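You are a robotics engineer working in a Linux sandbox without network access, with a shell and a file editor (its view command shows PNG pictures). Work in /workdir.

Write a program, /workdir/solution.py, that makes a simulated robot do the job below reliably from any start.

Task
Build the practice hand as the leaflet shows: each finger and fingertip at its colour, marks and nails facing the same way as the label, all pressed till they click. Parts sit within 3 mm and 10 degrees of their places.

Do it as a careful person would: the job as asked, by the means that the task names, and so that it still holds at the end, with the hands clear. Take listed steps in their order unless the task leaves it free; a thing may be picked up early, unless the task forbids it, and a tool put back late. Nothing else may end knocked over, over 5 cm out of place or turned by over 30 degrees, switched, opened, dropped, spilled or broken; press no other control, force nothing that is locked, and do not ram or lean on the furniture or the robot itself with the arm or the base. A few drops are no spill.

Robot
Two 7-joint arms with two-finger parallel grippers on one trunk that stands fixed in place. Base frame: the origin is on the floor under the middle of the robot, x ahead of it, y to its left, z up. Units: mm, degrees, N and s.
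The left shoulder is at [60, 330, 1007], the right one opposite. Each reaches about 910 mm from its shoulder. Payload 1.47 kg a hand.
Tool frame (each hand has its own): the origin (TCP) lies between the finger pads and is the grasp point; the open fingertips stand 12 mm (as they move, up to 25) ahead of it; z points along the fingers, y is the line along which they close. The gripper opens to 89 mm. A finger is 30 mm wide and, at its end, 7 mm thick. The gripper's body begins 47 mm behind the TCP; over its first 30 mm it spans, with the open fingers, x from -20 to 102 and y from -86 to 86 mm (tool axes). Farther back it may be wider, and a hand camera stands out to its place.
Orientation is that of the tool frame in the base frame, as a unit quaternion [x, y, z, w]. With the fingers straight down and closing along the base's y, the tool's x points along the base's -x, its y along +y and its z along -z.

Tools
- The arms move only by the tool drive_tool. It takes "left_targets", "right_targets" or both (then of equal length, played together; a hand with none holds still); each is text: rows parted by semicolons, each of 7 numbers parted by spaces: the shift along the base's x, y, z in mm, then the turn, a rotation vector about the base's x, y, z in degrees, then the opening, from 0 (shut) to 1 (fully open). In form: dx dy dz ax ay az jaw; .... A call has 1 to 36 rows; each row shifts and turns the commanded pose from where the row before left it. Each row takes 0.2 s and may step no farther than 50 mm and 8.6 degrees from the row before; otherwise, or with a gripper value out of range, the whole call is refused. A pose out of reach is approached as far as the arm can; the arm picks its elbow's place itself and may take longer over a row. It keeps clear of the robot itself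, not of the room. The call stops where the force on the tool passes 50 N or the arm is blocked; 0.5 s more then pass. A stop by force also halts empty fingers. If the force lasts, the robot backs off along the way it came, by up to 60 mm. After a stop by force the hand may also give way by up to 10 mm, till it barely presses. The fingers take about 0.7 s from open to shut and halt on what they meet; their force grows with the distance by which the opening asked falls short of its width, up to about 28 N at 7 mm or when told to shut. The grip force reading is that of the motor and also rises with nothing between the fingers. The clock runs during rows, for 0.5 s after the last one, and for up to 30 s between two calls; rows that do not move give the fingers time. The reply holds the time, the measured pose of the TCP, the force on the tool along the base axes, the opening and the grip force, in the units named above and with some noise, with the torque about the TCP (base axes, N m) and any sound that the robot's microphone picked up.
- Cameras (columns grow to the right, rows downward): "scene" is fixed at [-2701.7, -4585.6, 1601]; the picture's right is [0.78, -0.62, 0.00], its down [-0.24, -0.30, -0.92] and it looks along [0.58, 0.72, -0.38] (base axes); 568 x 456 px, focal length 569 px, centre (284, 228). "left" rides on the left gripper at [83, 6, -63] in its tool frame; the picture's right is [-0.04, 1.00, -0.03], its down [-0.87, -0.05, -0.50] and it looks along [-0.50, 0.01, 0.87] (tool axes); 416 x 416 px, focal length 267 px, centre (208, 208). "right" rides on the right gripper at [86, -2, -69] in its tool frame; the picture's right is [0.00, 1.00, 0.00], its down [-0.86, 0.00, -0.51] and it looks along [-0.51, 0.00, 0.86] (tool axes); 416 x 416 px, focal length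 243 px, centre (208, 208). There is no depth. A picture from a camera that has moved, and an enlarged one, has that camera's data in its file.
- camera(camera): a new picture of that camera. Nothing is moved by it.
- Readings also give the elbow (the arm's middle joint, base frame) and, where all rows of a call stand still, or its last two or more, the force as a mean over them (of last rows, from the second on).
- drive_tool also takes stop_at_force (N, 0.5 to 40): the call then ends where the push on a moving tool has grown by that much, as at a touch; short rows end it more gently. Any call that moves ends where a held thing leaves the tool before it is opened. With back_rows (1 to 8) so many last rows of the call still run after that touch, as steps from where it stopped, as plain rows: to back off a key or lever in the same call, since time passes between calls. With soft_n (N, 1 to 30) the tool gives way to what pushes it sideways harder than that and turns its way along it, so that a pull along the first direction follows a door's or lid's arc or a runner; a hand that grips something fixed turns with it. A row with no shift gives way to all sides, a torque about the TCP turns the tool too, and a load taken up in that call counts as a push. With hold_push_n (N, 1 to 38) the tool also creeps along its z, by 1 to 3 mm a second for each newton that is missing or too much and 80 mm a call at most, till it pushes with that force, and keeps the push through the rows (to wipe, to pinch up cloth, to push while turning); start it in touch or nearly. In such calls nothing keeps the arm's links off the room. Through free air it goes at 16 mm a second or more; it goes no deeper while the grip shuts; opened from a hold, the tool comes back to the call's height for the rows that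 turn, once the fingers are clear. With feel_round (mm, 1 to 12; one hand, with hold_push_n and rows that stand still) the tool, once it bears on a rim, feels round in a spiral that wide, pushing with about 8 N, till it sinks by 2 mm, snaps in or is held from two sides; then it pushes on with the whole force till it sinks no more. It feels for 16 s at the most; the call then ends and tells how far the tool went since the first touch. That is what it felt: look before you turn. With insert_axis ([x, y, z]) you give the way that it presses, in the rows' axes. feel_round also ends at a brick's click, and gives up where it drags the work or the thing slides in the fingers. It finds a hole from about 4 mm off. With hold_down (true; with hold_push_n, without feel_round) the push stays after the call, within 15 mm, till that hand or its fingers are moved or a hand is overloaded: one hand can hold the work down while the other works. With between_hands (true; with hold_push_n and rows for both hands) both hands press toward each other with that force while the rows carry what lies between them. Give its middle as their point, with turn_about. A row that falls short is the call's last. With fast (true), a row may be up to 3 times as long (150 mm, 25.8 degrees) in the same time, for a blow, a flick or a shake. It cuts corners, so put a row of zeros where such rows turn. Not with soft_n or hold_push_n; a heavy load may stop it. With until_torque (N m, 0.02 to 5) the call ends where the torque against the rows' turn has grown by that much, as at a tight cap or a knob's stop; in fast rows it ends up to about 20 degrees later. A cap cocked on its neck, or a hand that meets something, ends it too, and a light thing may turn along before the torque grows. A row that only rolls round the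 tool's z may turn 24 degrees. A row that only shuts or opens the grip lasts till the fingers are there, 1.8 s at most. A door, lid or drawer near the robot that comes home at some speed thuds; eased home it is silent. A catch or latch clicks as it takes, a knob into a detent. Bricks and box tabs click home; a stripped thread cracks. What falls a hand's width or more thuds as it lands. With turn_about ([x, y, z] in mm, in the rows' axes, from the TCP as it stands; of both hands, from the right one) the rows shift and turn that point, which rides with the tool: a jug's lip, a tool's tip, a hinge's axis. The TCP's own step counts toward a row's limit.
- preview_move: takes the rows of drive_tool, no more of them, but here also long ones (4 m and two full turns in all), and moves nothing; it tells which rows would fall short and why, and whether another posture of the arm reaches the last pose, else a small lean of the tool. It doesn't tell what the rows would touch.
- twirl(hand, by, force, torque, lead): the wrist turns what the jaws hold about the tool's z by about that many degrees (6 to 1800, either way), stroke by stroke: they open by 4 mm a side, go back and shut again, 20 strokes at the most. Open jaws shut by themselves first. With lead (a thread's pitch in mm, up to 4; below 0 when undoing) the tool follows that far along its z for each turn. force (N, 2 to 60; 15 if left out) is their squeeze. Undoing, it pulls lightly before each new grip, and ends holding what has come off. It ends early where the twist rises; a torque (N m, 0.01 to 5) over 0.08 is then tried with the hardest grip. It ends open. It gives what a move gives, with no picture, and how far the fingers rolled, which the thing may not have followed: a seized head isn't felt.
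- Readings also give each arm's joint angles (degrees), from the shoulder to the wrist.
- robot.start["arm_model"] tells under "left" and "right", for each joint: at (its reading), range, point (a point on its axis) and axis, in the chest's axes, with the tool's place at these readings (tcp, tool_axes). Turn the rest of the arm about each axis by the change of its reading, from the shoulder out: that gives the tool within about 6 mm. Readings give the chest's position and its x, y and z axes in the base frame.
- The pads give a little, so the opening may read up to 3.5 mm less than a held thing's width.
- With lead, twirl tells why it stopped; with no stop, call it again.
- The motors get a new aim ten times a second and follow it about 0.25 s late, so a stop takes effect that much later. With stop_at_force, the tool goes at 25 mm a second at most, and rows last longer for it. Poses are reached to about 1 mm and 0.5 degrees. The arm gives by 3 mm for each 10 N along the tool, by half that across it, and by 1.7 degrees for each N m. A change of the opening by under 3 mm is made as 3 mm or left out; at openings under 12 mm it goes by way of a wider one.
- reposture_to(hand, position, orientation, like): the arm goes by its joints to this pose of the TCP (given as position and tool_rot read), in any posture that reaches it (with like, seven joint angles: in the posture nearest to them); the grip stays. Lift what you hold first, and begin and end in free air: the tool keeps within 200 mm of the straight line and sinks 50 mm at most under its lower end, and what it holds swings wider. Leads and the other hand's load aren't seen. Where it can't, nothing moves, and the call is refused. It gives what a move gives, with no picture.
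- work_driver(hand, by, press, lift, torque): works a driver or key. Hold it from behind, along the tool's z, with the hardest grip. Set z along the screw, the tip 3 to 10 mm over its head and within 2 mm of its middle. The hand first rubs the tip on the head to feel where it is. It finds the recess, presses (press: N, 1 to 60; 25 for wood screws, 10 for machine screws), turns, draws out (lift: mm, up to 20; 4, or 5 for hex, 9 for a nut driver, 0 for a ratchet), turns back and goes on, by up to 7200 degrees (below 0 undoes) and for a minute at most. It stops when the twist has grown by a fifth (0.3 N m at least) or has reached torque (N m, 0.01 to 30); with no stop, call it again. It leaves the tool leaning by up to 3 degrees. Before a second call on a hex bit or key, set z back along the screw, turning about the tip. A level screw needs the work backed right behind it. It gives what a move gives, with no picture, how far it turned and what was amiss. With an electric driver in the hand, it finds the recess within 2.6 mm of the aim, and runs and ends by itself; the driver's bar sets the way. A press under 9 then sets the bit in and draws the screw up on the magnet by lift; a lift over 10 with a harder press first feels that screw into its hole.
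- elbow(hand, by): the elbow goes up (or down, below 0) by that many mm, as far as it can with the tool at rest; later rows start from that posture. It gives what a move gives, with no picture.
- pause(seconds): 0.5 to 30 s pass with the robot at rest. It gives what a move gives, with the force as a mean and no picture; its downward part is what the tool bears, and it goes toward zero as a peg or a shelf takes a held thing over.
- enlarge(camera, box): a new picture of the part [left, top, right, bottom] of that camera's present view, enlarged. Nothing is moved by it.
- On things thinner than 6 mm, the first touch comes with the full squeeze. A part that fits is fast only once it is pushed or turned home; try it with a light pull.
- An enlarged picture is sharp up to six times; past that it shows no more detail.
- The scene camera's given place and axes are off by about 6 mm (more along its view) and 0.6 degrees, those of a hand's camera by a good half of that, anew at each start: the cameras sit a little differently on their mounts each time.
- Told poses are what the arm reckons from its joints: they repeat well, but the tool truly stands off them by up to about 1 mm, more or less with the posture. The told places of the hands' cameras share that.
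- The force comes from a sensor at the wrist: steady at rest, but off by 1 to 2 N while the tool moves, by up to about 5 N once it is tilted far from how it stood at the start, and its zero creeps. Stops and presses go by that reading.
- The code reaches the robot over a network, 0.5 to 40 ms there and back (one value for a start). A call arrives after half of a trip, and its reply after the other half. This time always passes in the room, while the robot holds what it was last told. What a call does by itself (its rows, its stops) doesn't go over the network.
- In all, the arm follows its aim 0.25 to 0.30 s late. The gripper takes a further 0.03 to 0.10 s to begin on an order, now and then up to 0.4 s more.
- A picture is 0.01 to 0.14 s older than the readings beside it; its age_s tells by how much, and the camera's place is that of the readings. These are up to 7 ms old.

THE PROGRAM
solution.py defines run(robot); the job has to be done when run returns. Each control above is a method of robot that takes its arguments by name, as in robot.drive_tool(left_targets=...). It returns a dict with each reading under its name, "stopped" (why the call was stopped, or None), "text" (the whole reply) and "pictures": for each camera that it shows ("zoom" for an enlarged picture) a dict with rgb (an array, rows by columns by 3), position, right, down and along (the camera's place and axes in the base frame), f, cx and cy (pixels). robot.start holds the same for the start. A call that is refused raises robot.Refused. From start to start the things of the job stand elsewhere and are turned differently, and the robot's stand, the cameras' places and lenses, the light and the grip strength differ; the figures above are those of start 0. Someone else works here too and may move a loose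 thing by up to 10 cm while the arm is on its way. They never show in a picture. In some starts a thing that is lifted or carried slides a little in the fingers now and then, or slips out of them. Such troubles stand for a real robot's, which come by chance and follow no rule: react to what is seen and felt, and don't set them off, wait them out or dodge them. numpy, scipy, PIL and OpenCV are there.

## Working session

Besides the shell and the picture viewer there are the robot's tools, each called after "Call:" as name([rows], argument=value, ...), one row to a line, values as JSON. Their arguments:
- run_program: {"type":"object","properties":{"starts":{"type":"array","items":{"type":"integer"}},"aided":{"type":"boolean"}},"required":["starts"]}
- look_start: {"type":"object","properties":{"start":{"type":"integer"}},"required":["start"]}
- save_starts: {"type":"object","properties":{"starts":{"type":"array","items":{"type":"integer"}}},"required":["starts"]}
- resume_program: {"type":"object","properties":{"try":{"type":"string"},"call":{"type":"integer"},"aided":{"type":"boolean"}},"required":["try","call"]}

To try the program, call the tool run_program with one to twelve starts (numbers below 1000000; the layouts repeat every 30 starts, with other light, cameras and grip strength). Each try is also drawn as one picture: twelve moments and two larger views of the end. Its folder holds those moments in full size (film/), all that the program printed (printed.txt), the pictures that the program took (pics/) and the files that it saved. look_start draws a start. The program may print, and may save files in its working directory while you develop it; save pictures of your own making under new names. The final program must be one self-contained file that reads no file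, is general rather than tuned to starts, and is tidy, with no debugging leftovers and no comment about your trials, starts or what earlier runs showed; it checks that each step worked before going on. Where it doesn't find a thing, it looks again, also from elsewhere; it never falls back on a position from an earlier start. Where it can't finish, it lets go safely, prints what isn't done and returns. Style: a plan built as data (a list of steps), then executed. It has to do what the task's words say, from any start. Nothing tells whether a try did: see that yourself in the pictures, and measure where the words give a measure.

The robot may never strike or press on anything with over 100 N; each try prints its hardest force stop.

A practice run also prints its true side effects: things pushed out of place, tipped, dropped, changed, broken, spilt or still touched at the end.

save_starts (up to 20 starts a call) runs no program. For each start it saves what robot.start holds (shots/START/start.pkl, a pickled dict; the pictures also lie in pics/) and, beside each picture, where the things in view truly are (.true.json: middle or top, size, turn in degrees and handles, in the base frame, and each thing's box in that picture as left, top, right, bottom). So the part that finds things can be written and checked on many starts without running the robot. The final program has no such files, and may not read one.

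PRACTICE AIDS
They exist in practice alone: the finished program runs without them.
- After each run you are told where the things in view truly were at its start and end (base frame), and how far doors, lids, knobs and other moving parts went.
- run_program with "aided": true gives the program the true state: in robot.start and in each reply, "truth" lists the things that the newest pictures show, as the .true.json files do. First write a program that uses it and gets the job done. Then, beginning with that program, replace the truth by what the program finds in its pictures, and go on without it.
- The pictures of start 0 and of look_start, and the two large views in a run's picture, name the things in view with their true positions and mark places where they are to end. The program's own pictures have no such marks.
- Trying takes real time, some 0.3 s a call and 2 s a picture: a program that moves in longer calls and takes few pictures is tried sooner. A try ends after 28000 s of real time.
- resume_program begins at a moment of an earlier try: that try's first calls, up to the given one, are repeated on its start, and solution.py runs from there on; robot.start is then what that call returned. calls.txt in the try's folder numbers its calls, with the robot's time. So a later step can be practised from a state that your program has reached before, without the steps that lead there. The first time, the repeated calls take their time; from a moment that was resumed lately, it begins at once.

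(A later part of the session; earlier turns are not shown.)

```bash
cd /workdir && cat src/a_geom.py src/b_views.py src/c_shapes.py src/c_things.py
```

```text
"""Builds the practice hand: palm on the stand, then the fingers, then the fingertips.

Lengths are in mm, angles in degrees, forces in N. Poses are 4 x 4 matrices.
Every part has its own frame: z runs up along it, and its mark or nail faces -y.
"""
from contextlib import suppress
from copy import copy
from dataclasses import dataclass, replace
from functools import cache
from itertools import combinations, product

import cv2
import numpy as np
from scipy import ndimage
from scipy.optimize import least_squares
from scipy.spatial.transform import Rotation

cv2.setNumThreads(1)
RANDOM = np.random.default_rng(0)


# ---------------------------------------------------------------- geometry

EX, EY, UP = np.eye(3)
TOOL_DOWN = np.diag([1.0, -1.0, -1.0])


def norm(v):
    return np.linalg.norm(v, axis=-1)


def unit(v):
    v = np.asarray(v, float)
    return v / (norm(v)[..., None] + 1e-12)


def heading(degrees):
    a = np.radians(degrees)
    return np.stack([np.cos(a), np.sin(a), np.zeros_like(a)], -1)


def bearing(v):
    return np.degrees(np.arctan2(v[..., 1], v[..., 0]))


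def turn(rotvec):
    """The rotation matrix of a rotation vector given in degrees."""
    return Rotation.from_rotvec(np.asarray(rotvec, float), degrees=True).as_matrix()


def rotvec(R):
    return Rotation.from_matrix(R).as_rotvec(degrees=True)


def axes(z, x):
    """The frame whose z is given and whose x lies as near to the given one as it can."""
    z = unit(z)
    x = unit(x - z * np.sum(z * x, -1, keepdims=True))
    z = np.broadcast_to(z, x.shape)
    return np.stack([x, np.cross(z, x), z], -1)


def pose(p=(0, 0, 0), R=np.eye(3)):
    p, R = np.asarray(p, float), np.asarray(R, float)
    T = np.zeros(np.broadcast_shapes(p.shape[:-1], R.shape[:-2]) + (4, 4))
    T[..., :3, :3], T[..., :3, 3], T[..., 3, 3] = R, p, 1
    return T


def spun(degrees, p=(0, 0, 0)):
    """Poses that are turned about z alone."""
    return pose(p, turn(np.asarray(degrees, float)[..., None] * UP))


def invert(T):
    R = np.swapaxes(T[..., :3, :3], -1, -2)
    return pose(-(R @ T[..., :3, 3:])[..., 0], R)


def place(T, points):
    """Points (n, 3) of a frame, carried by its pose or poses."""
    return np.asarray(points, float) @ np.swapaxes(T[..., :3, :3], -1, -2) + T[..., None, :3, 3]


def point(T, p):
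    return place(T, [p])[..., 0, :]


def shifted(T, by):
    return pose(T[..., :3, 3] + by, T[..., :3, :3])


def apart(A, B):
    """Distance and angle between two poses."""
    return norm(A[:3, 3] - B[:3, 3]), norm(rotvec(A[:3, :3].T @ B[:3, :3]))


def lattice(*ranges):
    return np.stack(np.meshgrid(*ranges, indexing='ij'), -1).reshape(-1, len(ranges)).astype(float)


# ---------------------------------------------------------------- the arms

SIDES = ('left', 'right')
OTHER = {'left': 'right', 'right': 'left'}
SHOULDER = {'left': np.array([60.0, 330, 1007]), 'right': np.array([60.0, -330, 1007])}
MIRROR = {'left': np.array([-1, 1, -1, 1, -1, 1, -1]), 'right': np.ones(7)}
UPPER_ARM, UPPER_BEND = np.hypot(52.5, 293), np.arctan2(52.5, 293)
FOREARM, FORE_BEND = np.hypot(77.5, 342.5), np.arctan2(77.5, 342.5)
TOOL_LENGTH, WRIST_OFFSET = 247, 76
FULL_OPENING = 89


@dataclass
class Posture:
    """Elbow-up postures for a stack of tool poses."""
    joints: np.ndarray
    spare: np.ndarray
    twist: np.ndarray
    wrist: np.ndarray
    forearm: np.ndarray

    def ease(self):
        """How far each posture is from a stretched arm, a folded one or the last joint's end; below 0 is out."""
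        return np.min([self.spare - 2, 2 * (160 - abs(self.twist)), 3 * (160 - self.joints[:, 3])], 0)


def posture(side, T):
    T = T.reshape(-1, 4, 4)
    x, z = T[:, :3, 0], T[:, :3, 2]
    flange = T[:, :3, 3] - TOOL_LENGTH * z - SHOULDER[side]
    fore = unit(flange * [1, 1, 0]) - 0.3 * UP
    for _ in range(6):
        outward = unit(fore - z * np.sum(fore * z, 1)[:, None])
        wrist = flange - WRIST_OFFSET * outward
        span = np.clip(norm(wrist), 120, UPPER_ARM + FOREARM - 0.01)
        lean = np.arctan2(norm(wrist[:, :2]), wrist[:, 2])
        upper = lean - UPPER_BEND - np.arccos((UPPER_ARM**2 + span**2 - FOREARM**2) / (2 * UPPER_ARM * span))
        lower = lean + FORE_BEND + np.arccos((FOREARM**2 + span**2 - UPPER_ARM**2) / (2 * FOREARM * span))
        radial = unit(wrist * [1, 1, 0])
        fore = radial * np.sin(lower)[:, None] + UP * np.cos(lower)[:, None]

    def angle(a, b, about):
        return np.arctan2(np.sum(np.cross(a, b) * about, 1), np.sum(a * b, 1))

    joints = np.stack([np.arctan2(wrist[:, 1], wrist[:, 0]), upper, 0 * upper, lower - upper,
                       angle(np.cross(UP, radial), np.cross(outward, z), fore),
                       np.arccos(np.clip(np.sum(fore * z, 1), -1, 1)), angle(outward, x, z)], 1)
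    return Posture(np.degrees(joints) * MIRROR[side], UPPER_ARM + FOREARM - norm(wrist), twist(side, T),
                   wrist + SHOULDER[side], fore)


def lean_and_yaw(T):
    """A tool's turn as a yaw about the vertical, followed by a lean from pointing straight down."""
    axis = np.cross(-UP, T[..., :3, 2])
    lean = unit(axis) * np.degrees(np.arctan2(norm(axis), -T[..., 2, 2]))[..., None]
    return lean, bearing((turn(-lean) @ T[..., :3, :3])[..., 0])


def twist(side, T):
    """The tool's yaw against the arm that reaches out to it."""
    return (lean_and_yaw(T)[1] - bearing(T[..., :3, 3] - SHOULDER[side]) + 180) % 360 - 180


def glide(side, A, B, step):
    """Tool poses along the straight line from A to B, rolling the way that the last joint allows."""
    ends = np.array([A, B])
    lean, yaw = lean_and_yaw(ends)[0], twist(side, ends) + bearing(ends[:, :3, 3] - SHOULDER[side])
    ends = np.column_stack([ends[:, :3, 3], lean, yaw])
    change = ends[1] - ends[0]
    count = np.ceil(max(1, norm(change[:3]) / step, (norm(change[3:6]) + abs(change[6])) / 8.2))
    way = ends[0] + np.arange(1, count + 1)[:, None] / count * change
    return pose(way[:, :3], turn(way[:, 3:6]) @ turn(way[:, 6:] * UP) @ TOOL_DOWN)


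def reach_to(points):
    """How far out from the nearer shoulder these points lie."""
    return np.min([norm((points - shoulder)[..., :2]) for shoulder in SHOULDER.values()], 0)


def within_reach(side, T):
    """This tool pose, drawn in toward the shoulder if the arm falls short of it."""
    drawn = shifted(T, np.arange(0, 300, 5)[:, None] * unit((SHOULDER[side] - T[:3, 3]) * [1, 1, 0]))
    return drawn[np.argmax(posture(side, drawn).spare > 2)]


def drawn_in(side, T):
    """An easy pose near this one: higher, nearer the shoulder, and with the tool straight down."""
    out = (T[:3, 3] - SHOULDER[side]) * [1, 1, 0]
    yaw = bearing(out) + np.clip(twist(side, T), -140, 140)
    return pose(T[:3, 3] + unit(out) * (np.clip(norm(out), 450, 620) - norm(out)) + 40 * UP, turn(yaw * UP) @ TOOL_DOWN)


# ---------------------------------------------------------------- pictures

def sample(image, at, outside=0.0):
    """The image's values at any array of (column, row) places."""
    flat = np.clip(at.reshape(-1, 2), -9, 9999).astype(np.float32)
    grid = np.concatenate([flat, np.zeros((-len(flat) % 512 or 512, 2), np.float32)]).reshape(-1, 512, 2)
    values = cv2.remap(image, grid, None, cv2.INTER_LINEAR, borderValue=(outside,) * 4)
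    return values.reshape((-1,) + image.shape[2:])[:len(flat)].reshape(at.shape[:-1] + image.shape[2:])


def blur(image, sigma):
    return cv2.GaussianBlur(image, (0, 0), sigma)


def camera_pose(picture):
    return pose(picture['position'], axes(np.array(picture['along']), np.array(picture['right'])))


class View:
    """A picture from a hand's camera, how that hand stood, and the load that it held."""

    def __init__(self, picture, side=None, tool=None, opening=None, correction=np.eye(4)):
        self.side, self.tool, self.opening = side, tool, opening
        self.rgb = np.ascontiguousarray(picture['rgb'], np.uint8)
        self.size = np.array(self.rgb.shape[1::-1])
        self.f, self.centre = picture['f'], np.array([picture['cx'], picture['cy']]) - 0.5
        self.told = camera_pose(picture)
        self.camera = self.told @ correction
        self.share, self.load = None, []

    @property
    def eye(self):
        return self.camera[:3, 3]

    def pixels(self, local):
        return self.centre + self.f * local[..., :2] / np.maximum(local[..., 2:], 1)

    def project(self, points):
        return self.pixels((points - self.eye) @ self.camera[:3, :3])

    def shows(self, points, border=0):
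        at = self.project(points)
        return np.all((at > border) & (at < self.size - 1 - border), -1)

    def glimpses(self, middles, radius):
        """Whether some of a ball about each of these points is in the picture."""
        depth = (middles - self.eye) @ self.camera[:3, 2:3]
        return (depth[..., 0] > 20) & self.shows(middles, -0.7 * radius * self.f / np.maximum(depth, 20))

    def sightlines(self, at):
        """Directions through these pixels in the camera's axes, one unit deep."""
        return np.concatenate([(at - self.centre) / self.f, np.ones(at.shape[:-1] + (1,))], -1)

    def on_level(self, at, z):
        return meet_level(self.camera, self.sightlines(at), z)


def meet_level(camera, sightlines, z):
    rays = (camera[..., :3, :3] @ sightlines[..., None])[..., 0]
    return camera[..., :3, 3] + rays * ((z - camera[..., 2, 3]) / np.minimum(rays[..., 2], -1e-3))[..., None]


# ---------------------------------------------------------------- shapes

COLOURS = ('red', 'yellow', 'teal', 'purple', 'pink')
MATERIALS = COLOURS + ('cream', 'board', 'grey', 'black', 'white', 'hole', 'table')


class Shape:
    """Smooth patches of one material each, given as (material, triangles)."""

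    def __init__(self, patches):
        self.patches = patches
        self.corners = np.concatenate([triangles for _, triangles in patches])
        self.patch = np.repeat(np.arange(len(patches)), [len(triangles) for _, triangles in patches])
        self.material = np.array([MATERIALS.index(name) for name, _ in patches])[self.patch]
        self.ahead = np.where(self.material == MATERIALS.index('hole'), 1.5, 0)
        self.low, self.high = self.corners.min((0, 1)), self.corners.max((0, 1))
        self.middle, self.radius = (self.low + self.high) / 2, norm(self.high - self.low) / 2


def oval(z, half_x, half_y, corner, x=0, y=0, steps=7):
    """A level rectangle with rounded corners."""
    corner = min(corner, half_x, half_y)
    quarters = [corner * heading(np.linspace(0, 90, steps) + 90 * k) + [sx * (half_x - corner), sy * (half_y - corner), 0]
                for k, (sx, sy) in enumerate([(1, 1), (-1, 1), (-1, -1), (1, -1)])]
    return np.concatenate(quarters) + [x, y, z]


def circle(z, radius, steps=32):
    return radius * heading(np.arange(steps) * 360 / steps) + z * UP


def rectangle(z, half_x, half_y, x=0, y=0):
    return oval(z, half_x, half_y, 0, x, y, steps=1)


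def sheet(rows):
    rows = np.asarray(rows)
    a, b, c, d = rows[:-1, :-1], rows[:-1, 1:], rows[1:, 1:], rows[1:, :-1]
    return np.concatenate([np.stack(corners, -2).reshape(-1, 3, 3) for corners in ((a, b, c), (a, c, d))])


def tube(rings):
    return sheet([np.vstack([ring, ring[:1]]) for ring in rings])


def lid(ring):
    return np.stack([np.broadcast_to(ring.mean(0), ring.shape), ring, np.roll(ring, -1, 0)], 1)


def solid(material, rings):
    return [(material, tube(rings)), (material, lid(rings[-1])), (material, lid(rings[0][::-1]))]


def prism(material, rings):
    rings = np.array(rings)
    return [(material, sheet(rings[:, [k - 1, k]])) for k in range(4)] + solid(material, rings)[1:]


def block(material, low, high):
    (x, y, _), (half_x, half_y, _) = np.add(low, high) / 2, np.subtract(high, low) / 2
    return prism(material, [rectangle(z, half_x, half_y, x, y) for z in (low[2], high[2])])


def peg(material, half_x, half_y, root, end, chamfer, x=0, y=0):
    way = 1 if end > root else -1
    return prism(material, [rectangle(z, half_x - cut, half_y - cut, x, y)
                            for z, cut in ((root, 0), (end - way * chamfer, 0), (end, chamfer))][::way])


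def arc(z, radius, half_angle, y=0, steps=9):
    """A level arc on the front side."""
    return radius * heading(np.linspace(-half_angle, half_angle, steps) - 90) + [0, y, z]


def finger_reach(opening):
    """How far the gripper's finger tips stand ahead of the tool's origin."""
    return np.sqrt(57**2 - (opening / 2 - 8.2)**2) - 32


def finger_boxes(opening):
    """The gripper's fingers as boxes in the tool's frame, two of each: pads, their mounts, then the links."""
    tip, gap = finger_reach(opening), opening / 2 + 0.5
    boxes = [((-14.8, gap, tip - 38), (14.8, gap + 7.5, tip)), ((-8, gap + 7, tip - 60), (8, gap + 13.7, tip - 10)),
             ((-10, gap + 3, tip - 60), (10, gap + 17, tip - 31)), ((-10, gap + 4, -50), (10, gap + 30, tip - 44)),
             ((-10, 14, -60), (10, 54 + 0.36 * opening, tip - 56))]
    return np.sort([np.multiply(box, (1, side, 1)) for box in boxes for side in (1, -1)], 1)


def boxes_shape(boxes):
    return Shape([('black', np.concatenate([face for box in boxes for _, face in block('black', *box)]))])


# ---------------------------------------------------------------- the kit

FINGER_LENGTH = {'red': 34, 'yellow': 50, 'teal': 59, 'purple': 54, 'pink': 39}
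SOCKETS = {'red': (-67, 0, 68), 'yellow': (-34.5, 0, 112), 'teal': (-11.5, 0, 112),
           'purple': (11.5, 0, 112), 'pink': (34.5, 0, 112)}
RACK_HOLES = [(x, 40, 19) for x in range(-100, 101, 50)]
BOARD_THICKNESS = 6
FOOT_RADIUS, FOOT_HEIGHT = 62, 18
PALM_POST = Shape(block('grey', (-29, -6, 0), (29, 6, 18)))
UPRIGHT = np.eye(3)[None]
ON_ITS_SIDE = turn(90 * EX) @ turn(np.arange(0, 360, 15)[:, None] * UP)


def finger_shape(colour):
    length = FINGER_LENGTH[colour]
    heights, radii = length * np.array([0, 0.37, 0.5, 0.58, 0.66, 1]), (9.05, 8.55, 9, 7.9, 8.7, 8)
    mark = sheet([arc(z, np.interp(z, heights, radii) + 0.15, 47) for z in (2.1, 14)])
    return Shape(solid('cream', list(map(circle, heights, radii))) + [(colour, mark)]
                 + peg(colour, 4.2, 2.95, 0, -12, 1) + peg(colour, 3.25, 1.9, length, length + 8.9, 0.65))


def tip_shape(colour):
    nail = [np.vstack([arc(z, 8.6, half_angle), arc(z, 7.6, half_angle)[::-1]])
            for z, half_angle in ((3.3, 32), (8.5, 62), (18, 64), (26.2, 54), (32.1, 31), (35, 8))]
    return Shape(solid('cream', list(map(circle, (0, 15.2, 20.2, 23.5), (8, 8, 6.65, 3.1))))
                 + [(colour, tube(nail)), ('hole', lid(rectangle(0, 3.6, 2.3)[::-1]))])


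def palm_shape():
    body = ((0, 27.9, 18.8), (18, 27.3, 19), (28, 28.7, 18.3), (45, 36.6, 17.5), (62, 43.1, 16.2),
            (80, 46.1, 15), (100, 47.2, 13.3), (112, 46.8, 12))
    ball = ((26, 8, 6.7, -20.6), (40, 20, 14, -39.3), (52, 23.3, 13.3, -53.9), (68, 16.5, 11.1, -63.6))
    return Shape(solid('cream', [oval(z, half_x, half_y, half_y) for z, half_x, half_y in body])
                 + solid('cream', [oval(z, half_x, half_y, half_y, x) for z, half_x, half_y, x in ball])
                 + [('hole', lid(rectangle(z, 4.7, 3.2, x))) for x, _, z in SOCKETS.values()]
                 + [('hole', lid(rectangle(0, 12.2, 7.2)[::-1]))])


def stand_shape():
    foot = (0, FOOT_RADIUS), (FOOT_HEIGHT - 3.5, FOOT_RADIUS), (FOOT_HEIGHT, FOOT_RADIUS - 3.8)
    return Shape(solid('black', [circle(z, radius, 48) for z, radius in foot])
                 + solid('grey', [oval(z, 29, 20, 18) for z in (FOOT_HEIGHT, 23)]) + peg('grey', 11.8, 6.7, 23, 46, 0.9)
                 + [('white', lid(rectangle(FOOT_HEIGHT + 0.2, 32.3, 8.3, 0, -36.1)))])


def rack_shape():
    """The pink board, with its bar of holes for the fingers and its pins for the fingertips."""
    return Shape(solid('board', [oval(z, 135, 85, 12) for z in (0, BOARD_THICKNESS)])
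                 + solid('grey', [oval(z, 118, 12.3, 2, 0, 40) for z in (BOARD_THICKNESS, 19)])
                 + [face for x in range(-90, 91, 45) for face in peg('grey', 2.8, 1.8, BOARD_THICKNESS, 13, 0.3, x, -40)]
                 + [('hole', lid(rectangle(z, 5, 3.45, x, y))) for x, y, z in RACK_HOLES])


def palm_board_shape():
    return Shape(solid('grey', [oval(z, 90, 60, 12) for z in (0, BOARD_THICKNESS)]))


@dataclass(eq=False)
class Thing:
    """Something on the table. A part belongs at its seat on its base, and goes that deep in.

    The signs tell where to look for it: (material, width of a square, least share of that square)."""
    name: str
    kind: str
    shape: Shape
    signs: list
    rests: np.ndarray
    base: 'Thing' = None
    seat: tuple = None
    depth: float = 0
    pose: np.ndarray = None
    fitted: bool = False

    def __post_init__(self):
        corners = self.shape.corners.reshape(-1, 3)
        self.hull = corners[np.unique((corners @ lattice(*[range(-2, 3)] * 3).T).argmax(0))]
        self.flat, self.round = self.base is None, self.kind in ('finger', 'tip')

    @property
    def middle(self):
        return point(self.pose, self.shape.middle)

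    @property
    def upright(self):
        return self.pose[2, 2] > 0.93

    @property
    def home(self):
        return self.base.pose @ pose(self.seat)


def kit():
    """All known things by name, in the order in which they are best looked for."""
    stand = Thing('stand', 'stand', stand_shape(), [('white', 8, 0.6), ('black', 45, 0.5)], UPRIGHT, fitted=True)
    palm = Thing('palm', 'palm', palm_shape(), [('cream', 16, 0.85)], turn([0 * EX, 93 * EX, -93 * EX]), stand, (0, 0, 24), 22)
    things = [Thing('rack', 'board', rack_shape(), [('board', 30, 0.9)], UPRIGHT), stand, palm,
              Thing('palm board', 'board', palm_board_shape(), [('grey', 25, 0.8)], UPRIGHT)]
    rests = np.concatenate([ON_ITS_SIDE, UPRIGHT.repeat(12, 0)])
    fingers = [Thing(f'{colour} finger', 'finger', finger_shape(colour), [(colour, 2, 0.4), ('cream', 22, 0.08)], rests,
                     palm, SOCKETS[colour], 12) for colour in COLOURS]
    tips = [Thing(f'{colour} tip', 'tip', tip_shape(colour), finger.signs, rests, finger, (0, 0, FINGER_LENGTH[colour]), 9)
            for colour, finger in zip(COLOURS, fingers)]
    return {thing.name: thing for thing in things + fingers + tips}
```

```bash
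cd /workdir && cat src/h_scene.py src/i_room.py src/j_plan.py
```

```text
# ---------------------------------------------------------------- what is where

SURE = 0.4
CLUTTER_STEP, CLUTTER_TOP = 5, 280


def cells(points):
    """Row and column of each point in the zone's maps of square millimetres."""
    at = np.clip(points[..., :2] - ZONE[0] + 0.5, 0, ZONE[1] - ZONE[0] - 1).astype(int)
    return at[..., 0], at[..., 1]


def disc(radius):
    return (norm(lattice(*[range(-int(radius), int(radius) + 1)] * 2)) <= radius).reshape(-1, 2 * int(radius) + 1).astype(np.uint8)


def heights_of(triangles, floor):
    """A map of the zone with the height of whatever is uppermost."""
    heights, tops = np.full((ZONE[1] - ZONE[0]).astype(int), floor, np.float32), triangles[..., 2].max(1)
    corners = np.rint(16 * (triangles[..., :2] - ZONE[0])[..., ::-1]).astype(np.int32, order='C')
    for k in np.argsort(tops):
        cv2.fillConvexPoly(heights, corners[k], max(float(tops[k]), floor), shift=4)
    return heights


class Scene:
    """The table, the known things on it, and the height of all else that stands there."""

    def __init__(self, table):
        self.table, self.things = table, kit()
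        self.grid = zone_grid(CLUTTER_STEP, 0)
        self.clutter = np.full(self.grid.shape[:2], CLUTTER_TOP, np.float32)
        self.bare = np.zeros(self.grid.shape[:2])
        self.inland = self.held = None

    def known(self, but=()):
        return [thing for thing in self.things.values() if thing.pose is not None and thing not in (*but, self.held)]

    def whole(self):
        """The stand and all that is fitted to it, as one thing."""
        stand = self.things['stand']
        return replace(stand, shape=Shape([(material, place(invert(stand.pose) @ part.pose, triangles))
                                           for part in self.members(stand) for material, triangles in part.shape.patches]))

    def members(self, thing):
        return [other for other in self.things.values() if other.fitted] if thing.kind == 'stand' else [thing]

    def put(self, thing, T):
        self.things[thing.name].pose = T
        for part in self.members(thing)[1:]:
            part.pose = part.home

    def ground(self, points):
        """The height of the table, a board or the stand's foot under these points."""
        height = np.full(points.shape[:-1], self.table)
        for thing in self.known():
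            if thing.kind == 'board':
                local = (points - thing.pose[:3, 3]) @ thing.pose[:3, :2]
                height[np.all(abs(local) < thing.shape.high[:2], -1)] = self.table + BOARD_THICKNESS
            elif thing.kind == 'stand':
                height[norm((points - thing.pose[:3, 3])[..., :2]) < FOOT_RADIUS - 2] = self.table + FOOT_HEIGHT
        return height

    def at_hand(self, points, near=None):
        """Whether these points lie over the part of the table that the arms reach, and near that point if one is given."""
        return (self.inland[cells(points)] > -25) & (reach_to(points) < 840) & (near is None or norm(points - near) < 170)

    def gap(self, thing, poses):
        points = place(poses, thing.hull)
        return (points[..., 2] - (self.table if thing.flat else self.ground(points))).min(-1)

    def depths(self, view, things):
        layers = [render(view, thing.shape, thing.pose)[1] + 5 * (thing.kind == 'board')
                  for thing in things if view.glimpses(thing.middle, thing.shape.radius)]
        return np.min(layers + [np.full(view.size[::-1], NOTHING)], 0)

    def cover(self, view, but):
        """For each pixel, how deep the nearest of the gripper's fingers and the other things lies."""
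        hand = render(view, boxes_shape(finger_boxes(view.opening)), view.tool)[1]
        others = self.known(but) + ([] if self.held in but else view.load)
        return np.minimum(cv2.erode(hand, disc(view.f / 160)), self.depths(view, others))

    def covers(self, thing, views):
        return [self.cover(view, self.members(thing)) for view in views]

    def settle(self, thing, T, views, covers, leeway=None, frame=np.eye(3), trust=0.01):
        """The best pose near T, and its score. The thing is also tried turned about its axis."""
        leeway = leeway or ((12, 12, 1, 0.1, 0.1, 10) if thing.flat else (8, 8, 2, 15, 15, 20))
        wide = 3 + thing.shape.radius / 18
        poses = [fit(thing.shape, T, views, covers, leeway, frame, (wide, wide, wide / 2, 2, 1.2, 0.7))]
        turned = poses[0] @ spun(range(30, 360, 30) if thing.round else [180])
        rival = max(turned, key=lambda T: agreement(thing, T, views, covers))
        poses.append(fit(thing.shape, rival, views, covers, leeway, frame, (wide / 2, 2, 1.2, 0.7)))
        scores = [agreement(thing, T, views, covers) - trust * k for k, T in enumerate(poses)]
        return poses[np.argmax(scores)], max(scores)

    def search(self, thing, views, near=None):
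        """The likeliest pose of a resting thing in these views, anywhere or near a point, and its score."""
        solids = [other for other in self.known(self.members(thing)) if not other.flat]
        covers = self.covers(thing, views)
        free = [cover * (self.depths(view, solids) >= NOTHING) for view, cover in zip(views, covers)]

        def worth(poses):
            total, most = evidence(thing.shape, poses, views, free)
            return total / (most + 1.5 * thing.shape.radius**2) - 0.3 * np.log1p((self.gap(thing, poses) / 15)**2)

        poses, found = guesses(thing, views, free, self, near), [(None, -1)]
        poses = climb(thing, poses, worth) if len(poses) else poses
        while len(poses) and len(found) < 5 and (len(found) == 1 or worth(poses[:1])[0] > 0.1):
            middles = point(poses, thing.shape.middle)
            showing = [k for k, view in enumerate(views) if view.glimpses(middles[0], thing.shape.radius)]
            found.append(self.settle(thing, poses[0], [views[k] for k in showing], [covers[k] for k in showing]))
            poses = poses[norm(place(poses, thing.hull) - place(poses[0], thing.hull)).mean(1) > 0.3 * thing.shape.radius]
        return max(found, key=lambda pair: pair[1])

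    def accept(self, thing, T, score):
        sure = score > (SURE / 2 if thing.flat else SURE)
        if sure:
            self.put(thing, T)
            outline = cv2.dilate(heights_of(place(T, thing.shape.corners), 0), disc(12))
            self.clutter[outline[::CLUTTER_STEP, ::CLUTTER_STEP] > 0] = 0
        return sure

    def find(self, thing, views, near=None):
        """Notes where these views show the thing, and tells whether they do."""
        return self.accept(thing, *self.search(thing, views, near))

    def confirm(self, thing, views):
        """Refines the thing's pose, and tells whether it is still about where it was."""
        return self.accept(thing, *self.settle(thing, thing.pose, views, self.covers(thing, views), trust=0.04))

    def refine(self, whole, base, views):
        """Refines the pose of a whole that has not moved, and then that of the base, which is a part of it."""
        self.put(whole, fit(whole.shape, self.things[whole.name].pose, views, self.covers(whole, views), (3, 3, 2, 0.3, 0.3, 3), reaches=(2.5, 1.5, 0.9, 0.6)))
        if not base.flat:
            base.pose = fit(base.shape, base.pose, views[:1], self.covers(base, views[:1]), (0.6, 0.6, 0.4, 0.5, 0.5, 1.5),
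                            reaches=(1.5, 0.9, 0.6), slip=1e-4)

    def take_in(self, views):
        """Finds the table's edge, the big things and the clutter in the first, wide views."""
        for view in views:
            self.carve(view)
        self.find_table_edge()
        for name in 'rack', 'stand':
            self.find(self.things[name], views)
        if self.find(self.things['palm'], views):
            self.find(self.things['palm board'], views, self.things['palm'].middle)
        for view in views:
            self.carve(view)

    def note_clutter(self, centre):
        here = norm((self.grid - centre)[..., :2]) < 15
        self.clutter[here] = np.maximum(self.clutter[here], 30)

    def carve(self, view):
        """Clears the clutter map wherever the view looks through to the table or to a known thing."""
        pixels = lattice(*map(range, view.size)).reshape(*view.size, 2).swapaxes(0, 1)
        depth = (view.on_level(pixels, self.table) - view.eye) @ view.camera[:3, 2]
        hand = self.cover(view, self.known()) < NOTHING
        bare = cv2.blur(view.share[..., MATERIALS.index('table')], window(view, self.table, 7).shape) > 150
        plain = bare & ~hand
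        for thing in self.known():
            face, near = render(view, thing.shape, thing.pose)
            front = (face >= 0) & (near < depth)
            plain[front], bare[front], depth[front] = True, False, near[front]
        plain = cv2.morphologyEx(plain.astype(np.uint8), cv2.MORPH_CLOSE, window(view, self.table, 7))
        depth = np.where((plain > 0) & ~hand, depth, 0).astype(np.float32)
        for height in range(0, CLUTTER_TOP, 8):
            points = self.grid + (self.table + height) * UP
            ahead = (points - view.eye) @ view.camera[:3, 2]
            clear = (ahead > 20) & (sample(depth, view.project(points)) > ahead - 8)
            self.clutter[clear] = np.minimum(self.clutter[clear], height)
        self.bare += sample(np.where(bare, 1, plain - 1.0).astype(np.float32) * ~hand, view.project(self.grid + self.table * UP))

    def find_table_edge(self):
        """Notes, for each place in the zone, how far it lies behind the table's front edge."""
        votes, best = np.sign(self.bare).ravel(), []
        for direction in heading(np.arange(-40.0, 41)):
            along = self.grid.reshape(-1, 3) @ direction
            order = np.argsort(-along)
            behind = np.cumsum(np.where(votes > 0, 1, 0.4 * votes)[order])
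            best.append((behind.max(), along[order][behind.argmax()], direction))
        _, edge, direction = max(best, key=lambda entry: entry[0])
        self.inland = (zone_grid(1, 0) @ direction - edge).astype(np.float32)
        self.clutter[self.grid @ direction < edge + 12] = 0

    def relief(self, but=()):
        """A map of the height of everything on the table, but for those things."""
        things = self.known(but)
        triangles = [place(thing.pose, thing.shape.corners) for thing in things]
        triangles += [place(thing.pose, PALM_POST.corners) for thing in things if thing.name == 'palm board']
        heights = heights_of(np.concatenate(triangles), self.table)
        clutter = cv2.morphologyEx(cv2.medianBlur(self.clutter, 3), cv2.MORPH_CLOSE, disc(2.5))
        clutter = cv2.resize(clutter, heights.shape[::-1], interpolation=cv2.INTER_NEAREST)
        return np.maximum(heights, self.table + clutter, dtype=np.float32)


# ---------------------------------------------------------------- room for the arm

# The gripper's body, its neck, the block at its back and the camera, as boxes in the tool's frame.
BODY = np.array([((-20, -50, -78), (30, 50, -47)), ((-38, -48, -170), (40, 48, -79)), ((-60, -18, -122), (-38, 18, -80)),
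                 ((30, -24, -100), (102, 28, -52)), ((102, -24, -96), (110, 28, -64))])


def hull_points(boxes, step):
    """Points on the boxes' faces, but for the faces that look along y, which always stand upright."""
    points = []
    for low, high in boxes:
        grid = lattice(*(np.linspace(a, b, int(np.ceil((b - a) / step)) + 1) for a, b in zip(low, high)))
        points.append(grid[((grid == low) | (grid == high))[:, ::2].any(1)])
    return np.concatenate(points).astype(np.float32)


@cache
def gripper_points(width, opening):
    """Points on the gripper as it moves between two openings, in groups by the gap that they keep sideways."""
    shut, wide = finger_boxes(width), finger_boxes(opening)
    shut[:, 0, 1], shut[:, 1, 1] = np.minimum(shut, wide)[:, 0, 1], np.maximum(shut, wide)[:, 1, 1]
    return [(hull_points(BODY, 14), 7), (hull_points(shut[4:], 8), 4), (hull_points(shut[:4], 4), 1)]


class Room:
    """The free space above a map of heights."""

    def __init__(self, relief):
        self.relief, self.grown = relief, {}

    def above(self, points, gap):
        """How far each set of points lies above all that is within that gap of it."""
        if gap not in self.grown:
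            self.grown[gap] = cv2.dilate(self.relief, disc(gap) if gap < 10 else np.ones((2 * gap, 2 * gap), np.uint8))
        return (points[..., 2] - self.grown[gap][cells(points)]).min(-1)

    def headroom(self, tools, width, opening, more=0):
        """How far the gripper could sink from each of these poses."""
        return np.min([self.above(place(tools, points), gap + more) - gap // 4
                       for points, gap in gripper_points(round(width), round(opening))], 0)

    def arm_headroom(self, side, tools):
        arm = posture(side, tools)
        forearm = arm.wrist[:, None] - arm.forearm[:, None] * np.arange(0, 250, 60)[:, None]
        points = np.concatenate([place(tools, lattice([0], [0], (-200, -247, -290))), forearm], 1)
        return np.minimum(self.above(points, 26) - 55, self.above(points, 48) - 38)

    def widest(self, T, width):
        """The opening with which to go round something of that width at this pose."""
        least = min(self.headroom(T, width, width + 5), 1) - 0.3
        return next(min(width + more, FULL_OPENING) for more in (16, 12, 9, 7, 5)
                    if more == 5 or self.headroom(T, width, min(width + 2 * more - 5, 110)) >= least)

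    def way(self, side, stops, opening, load):
        """Tool poses through these stops, raised so that the gripper and its load pass over everything."""
        path = np.concatenate([stops[:1]] + [glide(side, A, B, 24) for A, B in zip(stops, stops[1:])])
        spare = np.min([self.headroom(path, *opening, 11), self.above(place(path, load), 14),
                        self.arm_headroom(side, path) + 10], 0)
        z = path[:, 2, 3] + np.maximum(14 - spare, 0)
        for _ in range(len(z)**2):
            z[1:-1] = np.maximum(z[1:-1], (z[:-2] + z[2:]) / 2)
        path[:, 2, 3] = z
        return path


# ---------------------------------------------------------------- how to hold a part, and where to change the hold

@dataclass
class Grip:
    """The tool's pose in a part's frame, the part's width between the pads, and what speaks against this hold."""
    pose: np.ndarray
    width: float
    cost: float = 0


def side_grips(width, span, spins, leans, depths, lows):
    """Holds across a part's axis, which the pads must cover somewhere within the span.

    The tool is spun about that axis and leans from it. Its pads reach so low, and some depth past the axis."""
    spin, lean, depth, low = lattice(spins, leans, depths, lows).T
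    R, reach = turn(lean[:, None] * EY) @ TOOL_DOWN, finger_reach(width)
    pad_end = np.column_stack([15 * abs(R[:, 0, 0]) - depth, 0 * depth, low - 15 * R[:, 2, 0]])
    poses = spun(spin) @ pose(pad_end - reach * R[:, :, 2], R)
    x, _, z = np.moveaxis(place(invert(poses), lattice([0], [0], np.arange(*span))), -1, 0)
    covered = ramp(np.min([15 - abs(x), reach - z, z - reach + 38], 0), -1, 3).sum(1)
    return [Grip(T @ flip, width, 6 / length) for flip in spun([0, 180]) for T, length in zip(poses, covered) if length > 2.5]


def grips(part):
    """Holds for the part as it lies now, and holds for it when it stands."""
    up = bearing(part.pose[2, :3])
    if part.kind == 'palm':
        standing = side_grips(29, (84, 112), (0, 180), (0, 8, 16, 25, 35), [20], [88])
        lying = [grip for lean, depth in product((45, 52, 60, 75, 90, 105), (3, 7, 11))
                 for grip in side_grips(56, (0, 26), [90 * np.sign(up)], [lean], [depth], [below_flare(lean, depth)])]
    else:
        length = 17 if part.kind == 'tip' else part.shape.high[2] - 9
        lows = (1.5, 6) if part.kind == 'tip' else (length - 24, length - 11)
        standing = side_grips(17, (0, length), range(0, 360, 15), (0, 10, 20, 32), (15, 7), lows)
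        lows = (-21, 1.5, length - 8) + ((-1, -3) if part.kind == 'tip' else (length / 2 - 7, length - 18))
        lying = side_grips(17, (0, length), (up, up + 12, up - 12), (30, 37, 45, 52, 60, 75, 90, 110, 135), (6.5, 4), lows)
        ends = part.shape.low[2], part.shape.high[2]
        lying += [Grip(spun(up + lean, np.mean(ends) * UP) @ pose((finger_reach(np.ptp(ends)) - depth, aside, 0), axes(-EX, sign * EY)),
                       np.ptp(ends), 4 - depth / 5 + abs(aside) / 10)
                  for lean, depth, aside, sign in product((0, 20, -20, 35, -35), (6, 3), (0, 9, -9), (1, -1))]

    def clears_body(grip):
        points = place(invert(grip.pose), part.hull)[:, None]
        return not np.all((points > BODY[:, 0] - 3) & (points < BODY[:, 1] + 3), -1).any()

    return [] if part.upright else list(filter(clears_body, lying)), list(filter(clears_body, standing))


def below_flare(lean, depth):
    """How low the pads must reach on the palm's wrist for their upper edge to stay below its flare."""
    lean = np.radians(lean)
    return 29 - 30 * np.sin(lean) - max(0, (8 + depth) / np.tan(lean))


def free_spots(scene, room, count=7):
    """Level places near the stand with the most room around them."""
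    grid = zone_grid(1, 0)
    grid[..., 2] = room.relief
    level = (cv2.morphologyEx(room.relief, cv2.MORPH_GRADIENT, disc(1)) < 1) & (scene.inland > 0)
    low = room.relief < scene.table + BOARD_THICKNESS + 1
    level, low = (cv2.distanceTransform(area.astype(np.uint8), cv2.DIST_L2, 3)[::5, ::5] for area in (level & low, low))
    grid, inland = grid[::5, ::5], scene.inland[::5, ::5]
    merit = (np.minimum(low, 70) - norm(grid - scene.things['stand'].middle) / 12 - abs(reach_to(grid) - 560) / 5
             - np.maximum(110 - inland, 0) / 2 - 1000 * ((level < 16) | (inland < 50)))
    spots = []
    while len(spots) < count and merit.max() > -500:
        spots.append(grid[np.unravel_index(merit.argmax(), merit.shape)])
        merit[norm(grid - spots[-1]) < 70] = -1000
    return spots


class Route:
    """The cheapest ways for a part from where it is to its home, with stops at which the hold is changed."""

    def __init__(self, scene, part, whim=0):
        self.part, self.room = part, Room(scene.relief([part]))
        self.kinds, stops = zip(('start', part.pose), ('home', part.home), *self.stopovers(scene))
        self.stops = np.array(stops)
        self.drop = np.array([kind == 'spot' for kind in self.kinds]) * (9 if part.kind == 'palm' else 3.5)
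        lying, standing = grips(part)
        many = 400 if part.kind == 'finger' else 80
        self.grips = self.best(lying, 0, 80) if lying else self.best(standing, 0, many)
        self.grips += self.best(standing, 1, many) + [grip for grip in lying if grip.pose[2, 2] < -0.4
                                                      and abs((part.pose @ grip.pose)[2, 1]) < 0.1 + (part.kind == 'palm')]
        self.put, self.take = self.costs(self.grips)
        self.take += whim * RANDOM.random(self.take.shape[1:])
        self.toll = 3 + norm(self.stops[:, :3, 3] - part.home[:3, 3]) / 500 + whim * RANDOM.random(len(stops))
        self.toll[:2] = 30, 0
        self.rest = np.where(np.arange(len(stops)) == 1, 0, 1000.0)
        for _ in range(4):
            self.onward = (self.put + self.rest[:, None, None]).min(0)
            self.rest = np.minimum(self.rest, self.toll + (self.take + self.onward).min((1, 2), initial=np.inf))

    def stopovers(self, scene):
        part, rack, rests = self.part, scene.things['rack'], []
        if not part.upright:
            R = turn(-bearing(part.pose[:3, 2]) * UP) @ part.pose[:3, :3]
            rests.append(axes(EX, R[:, 0]) if part.round else R)
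        if part.kind != 'finger':
            rests.append(np.eye(3))
        outline = part.shape.corners[::7, 0]
        for R, spot in product(rests, free_spots(scene, self.room)):
            T = spun(range(0, 360, 30), spot) @ pose(-R @ (0, 0, part.shape.middle[2]), R)
            T = shifted(T, -scene.gap(part, T)[:, None] * UP)
            yield from (('spot', stop) for stop in T[self.room.above(place(T, outline), 9) > -0.5])
        if part.kind == 'finger' and rack.pose is not None:
            holes = [rack.pose @ spun(spin, hole) for hole, spin in product(RACK_HOLES, (0, 180))]
            yield from (('hole', T) for T in holes if self.room.above(T[None, :3, 3], 11) > -3)

    def best(self, grips, stop, count):
        cost = self.costs(grips, [stop])[1, 0].min(1)
        return [grips[k] for k in np.argsort(cost)[:count] if cost[k] < np.inf]

    def costs(self, grips, stops=slice(None)):
        """What it costs to put the part down, and to take it up: at each stop, with each grip, by each hand."""
        tools = self.stops[stops, None] @ np.reshape([grip.pose for grip in grips], (-1, 4, 4))
        widths, own = np.reshape([(grip.width, grip.cost) for grip in grips], (-1, 2)).T
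        lean = np.degrees(np.arccos(-tools[..., 2, 2].clip(-1, 1)))
        cost = np.full((2, *lean.shape, 2), np.inf)
        for width in set(widths):
            stop, grip = np.nonzero((widths == width) & (lean < 66) & (abs(tools[..., 2, 1]) < 0.35))
            if not len(stop):
                continue
            T, drop, at_home = tools[stop, grip], self.drop[stops][stop], np.array(self.kinds)[stops][stop] == 'home'
            tight, roomy = (self.room.headroom(T, width, width + 5, more) - 0.5 for more in (0, 3))
            base = own[grip] + (lean[stop, grip] / 50)**2 + at_home * lean[stop, grip] / 5
            base += np.maximum(-tight, 0) / 5 + 1.5 * (roomy < np.minimum(tight, 0) - 1)
            base = np.where([tight < -drop, tight < 0], np.inf, base)
            for k, side in enumerate(SIDES):
                ease = np.minimum(posture(side, T).ease(), posture(side, shifted(T, 30 * UP)).ease())
                ease[self.room.arm_headroom(side, T) < 0] = -1
                cost[:, stop, grip, k] = base + np.where(ease < 0, np.inf, 2 * np.exp(-abs(ease) / 20))
        return cost

    def first_grip(self, tools):
        """The hand and the grip to begin with. Of equals, that is best which a tool is nearest to."""
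        totals = self.take[0] + self.onward
        if totals.min(initial=np.inf) >= 1000:
            raise Setback(f'there is no way to get the {self.part.name} from where it is to its place')
        for (g, grip), (k, side) in product(enumerate(self.grips), enumerate(SIDES)):
            distance, angle = apart(tools[side], self.stops[0] @ grip.pose)
            totals[g, k] += min(angle / 20, 1.5) if distance < 150 else 1.5
        g, k = np.unravel_index(totals.argmin(), totals.shape)
        return SIDES[k], self.grips[g]

    def next_stop(self, side, grip, shunned):
        """The kind and the pose of the stop to go to with this hold."""
        totals = self.costs([grip])[0, :, 0, SIDES.index(side)] + self.rest + 20 * np.isin(self.kinds, shunned)
        return self.kinds[totals.argmin()], self.stops[totals.argmin()]
```

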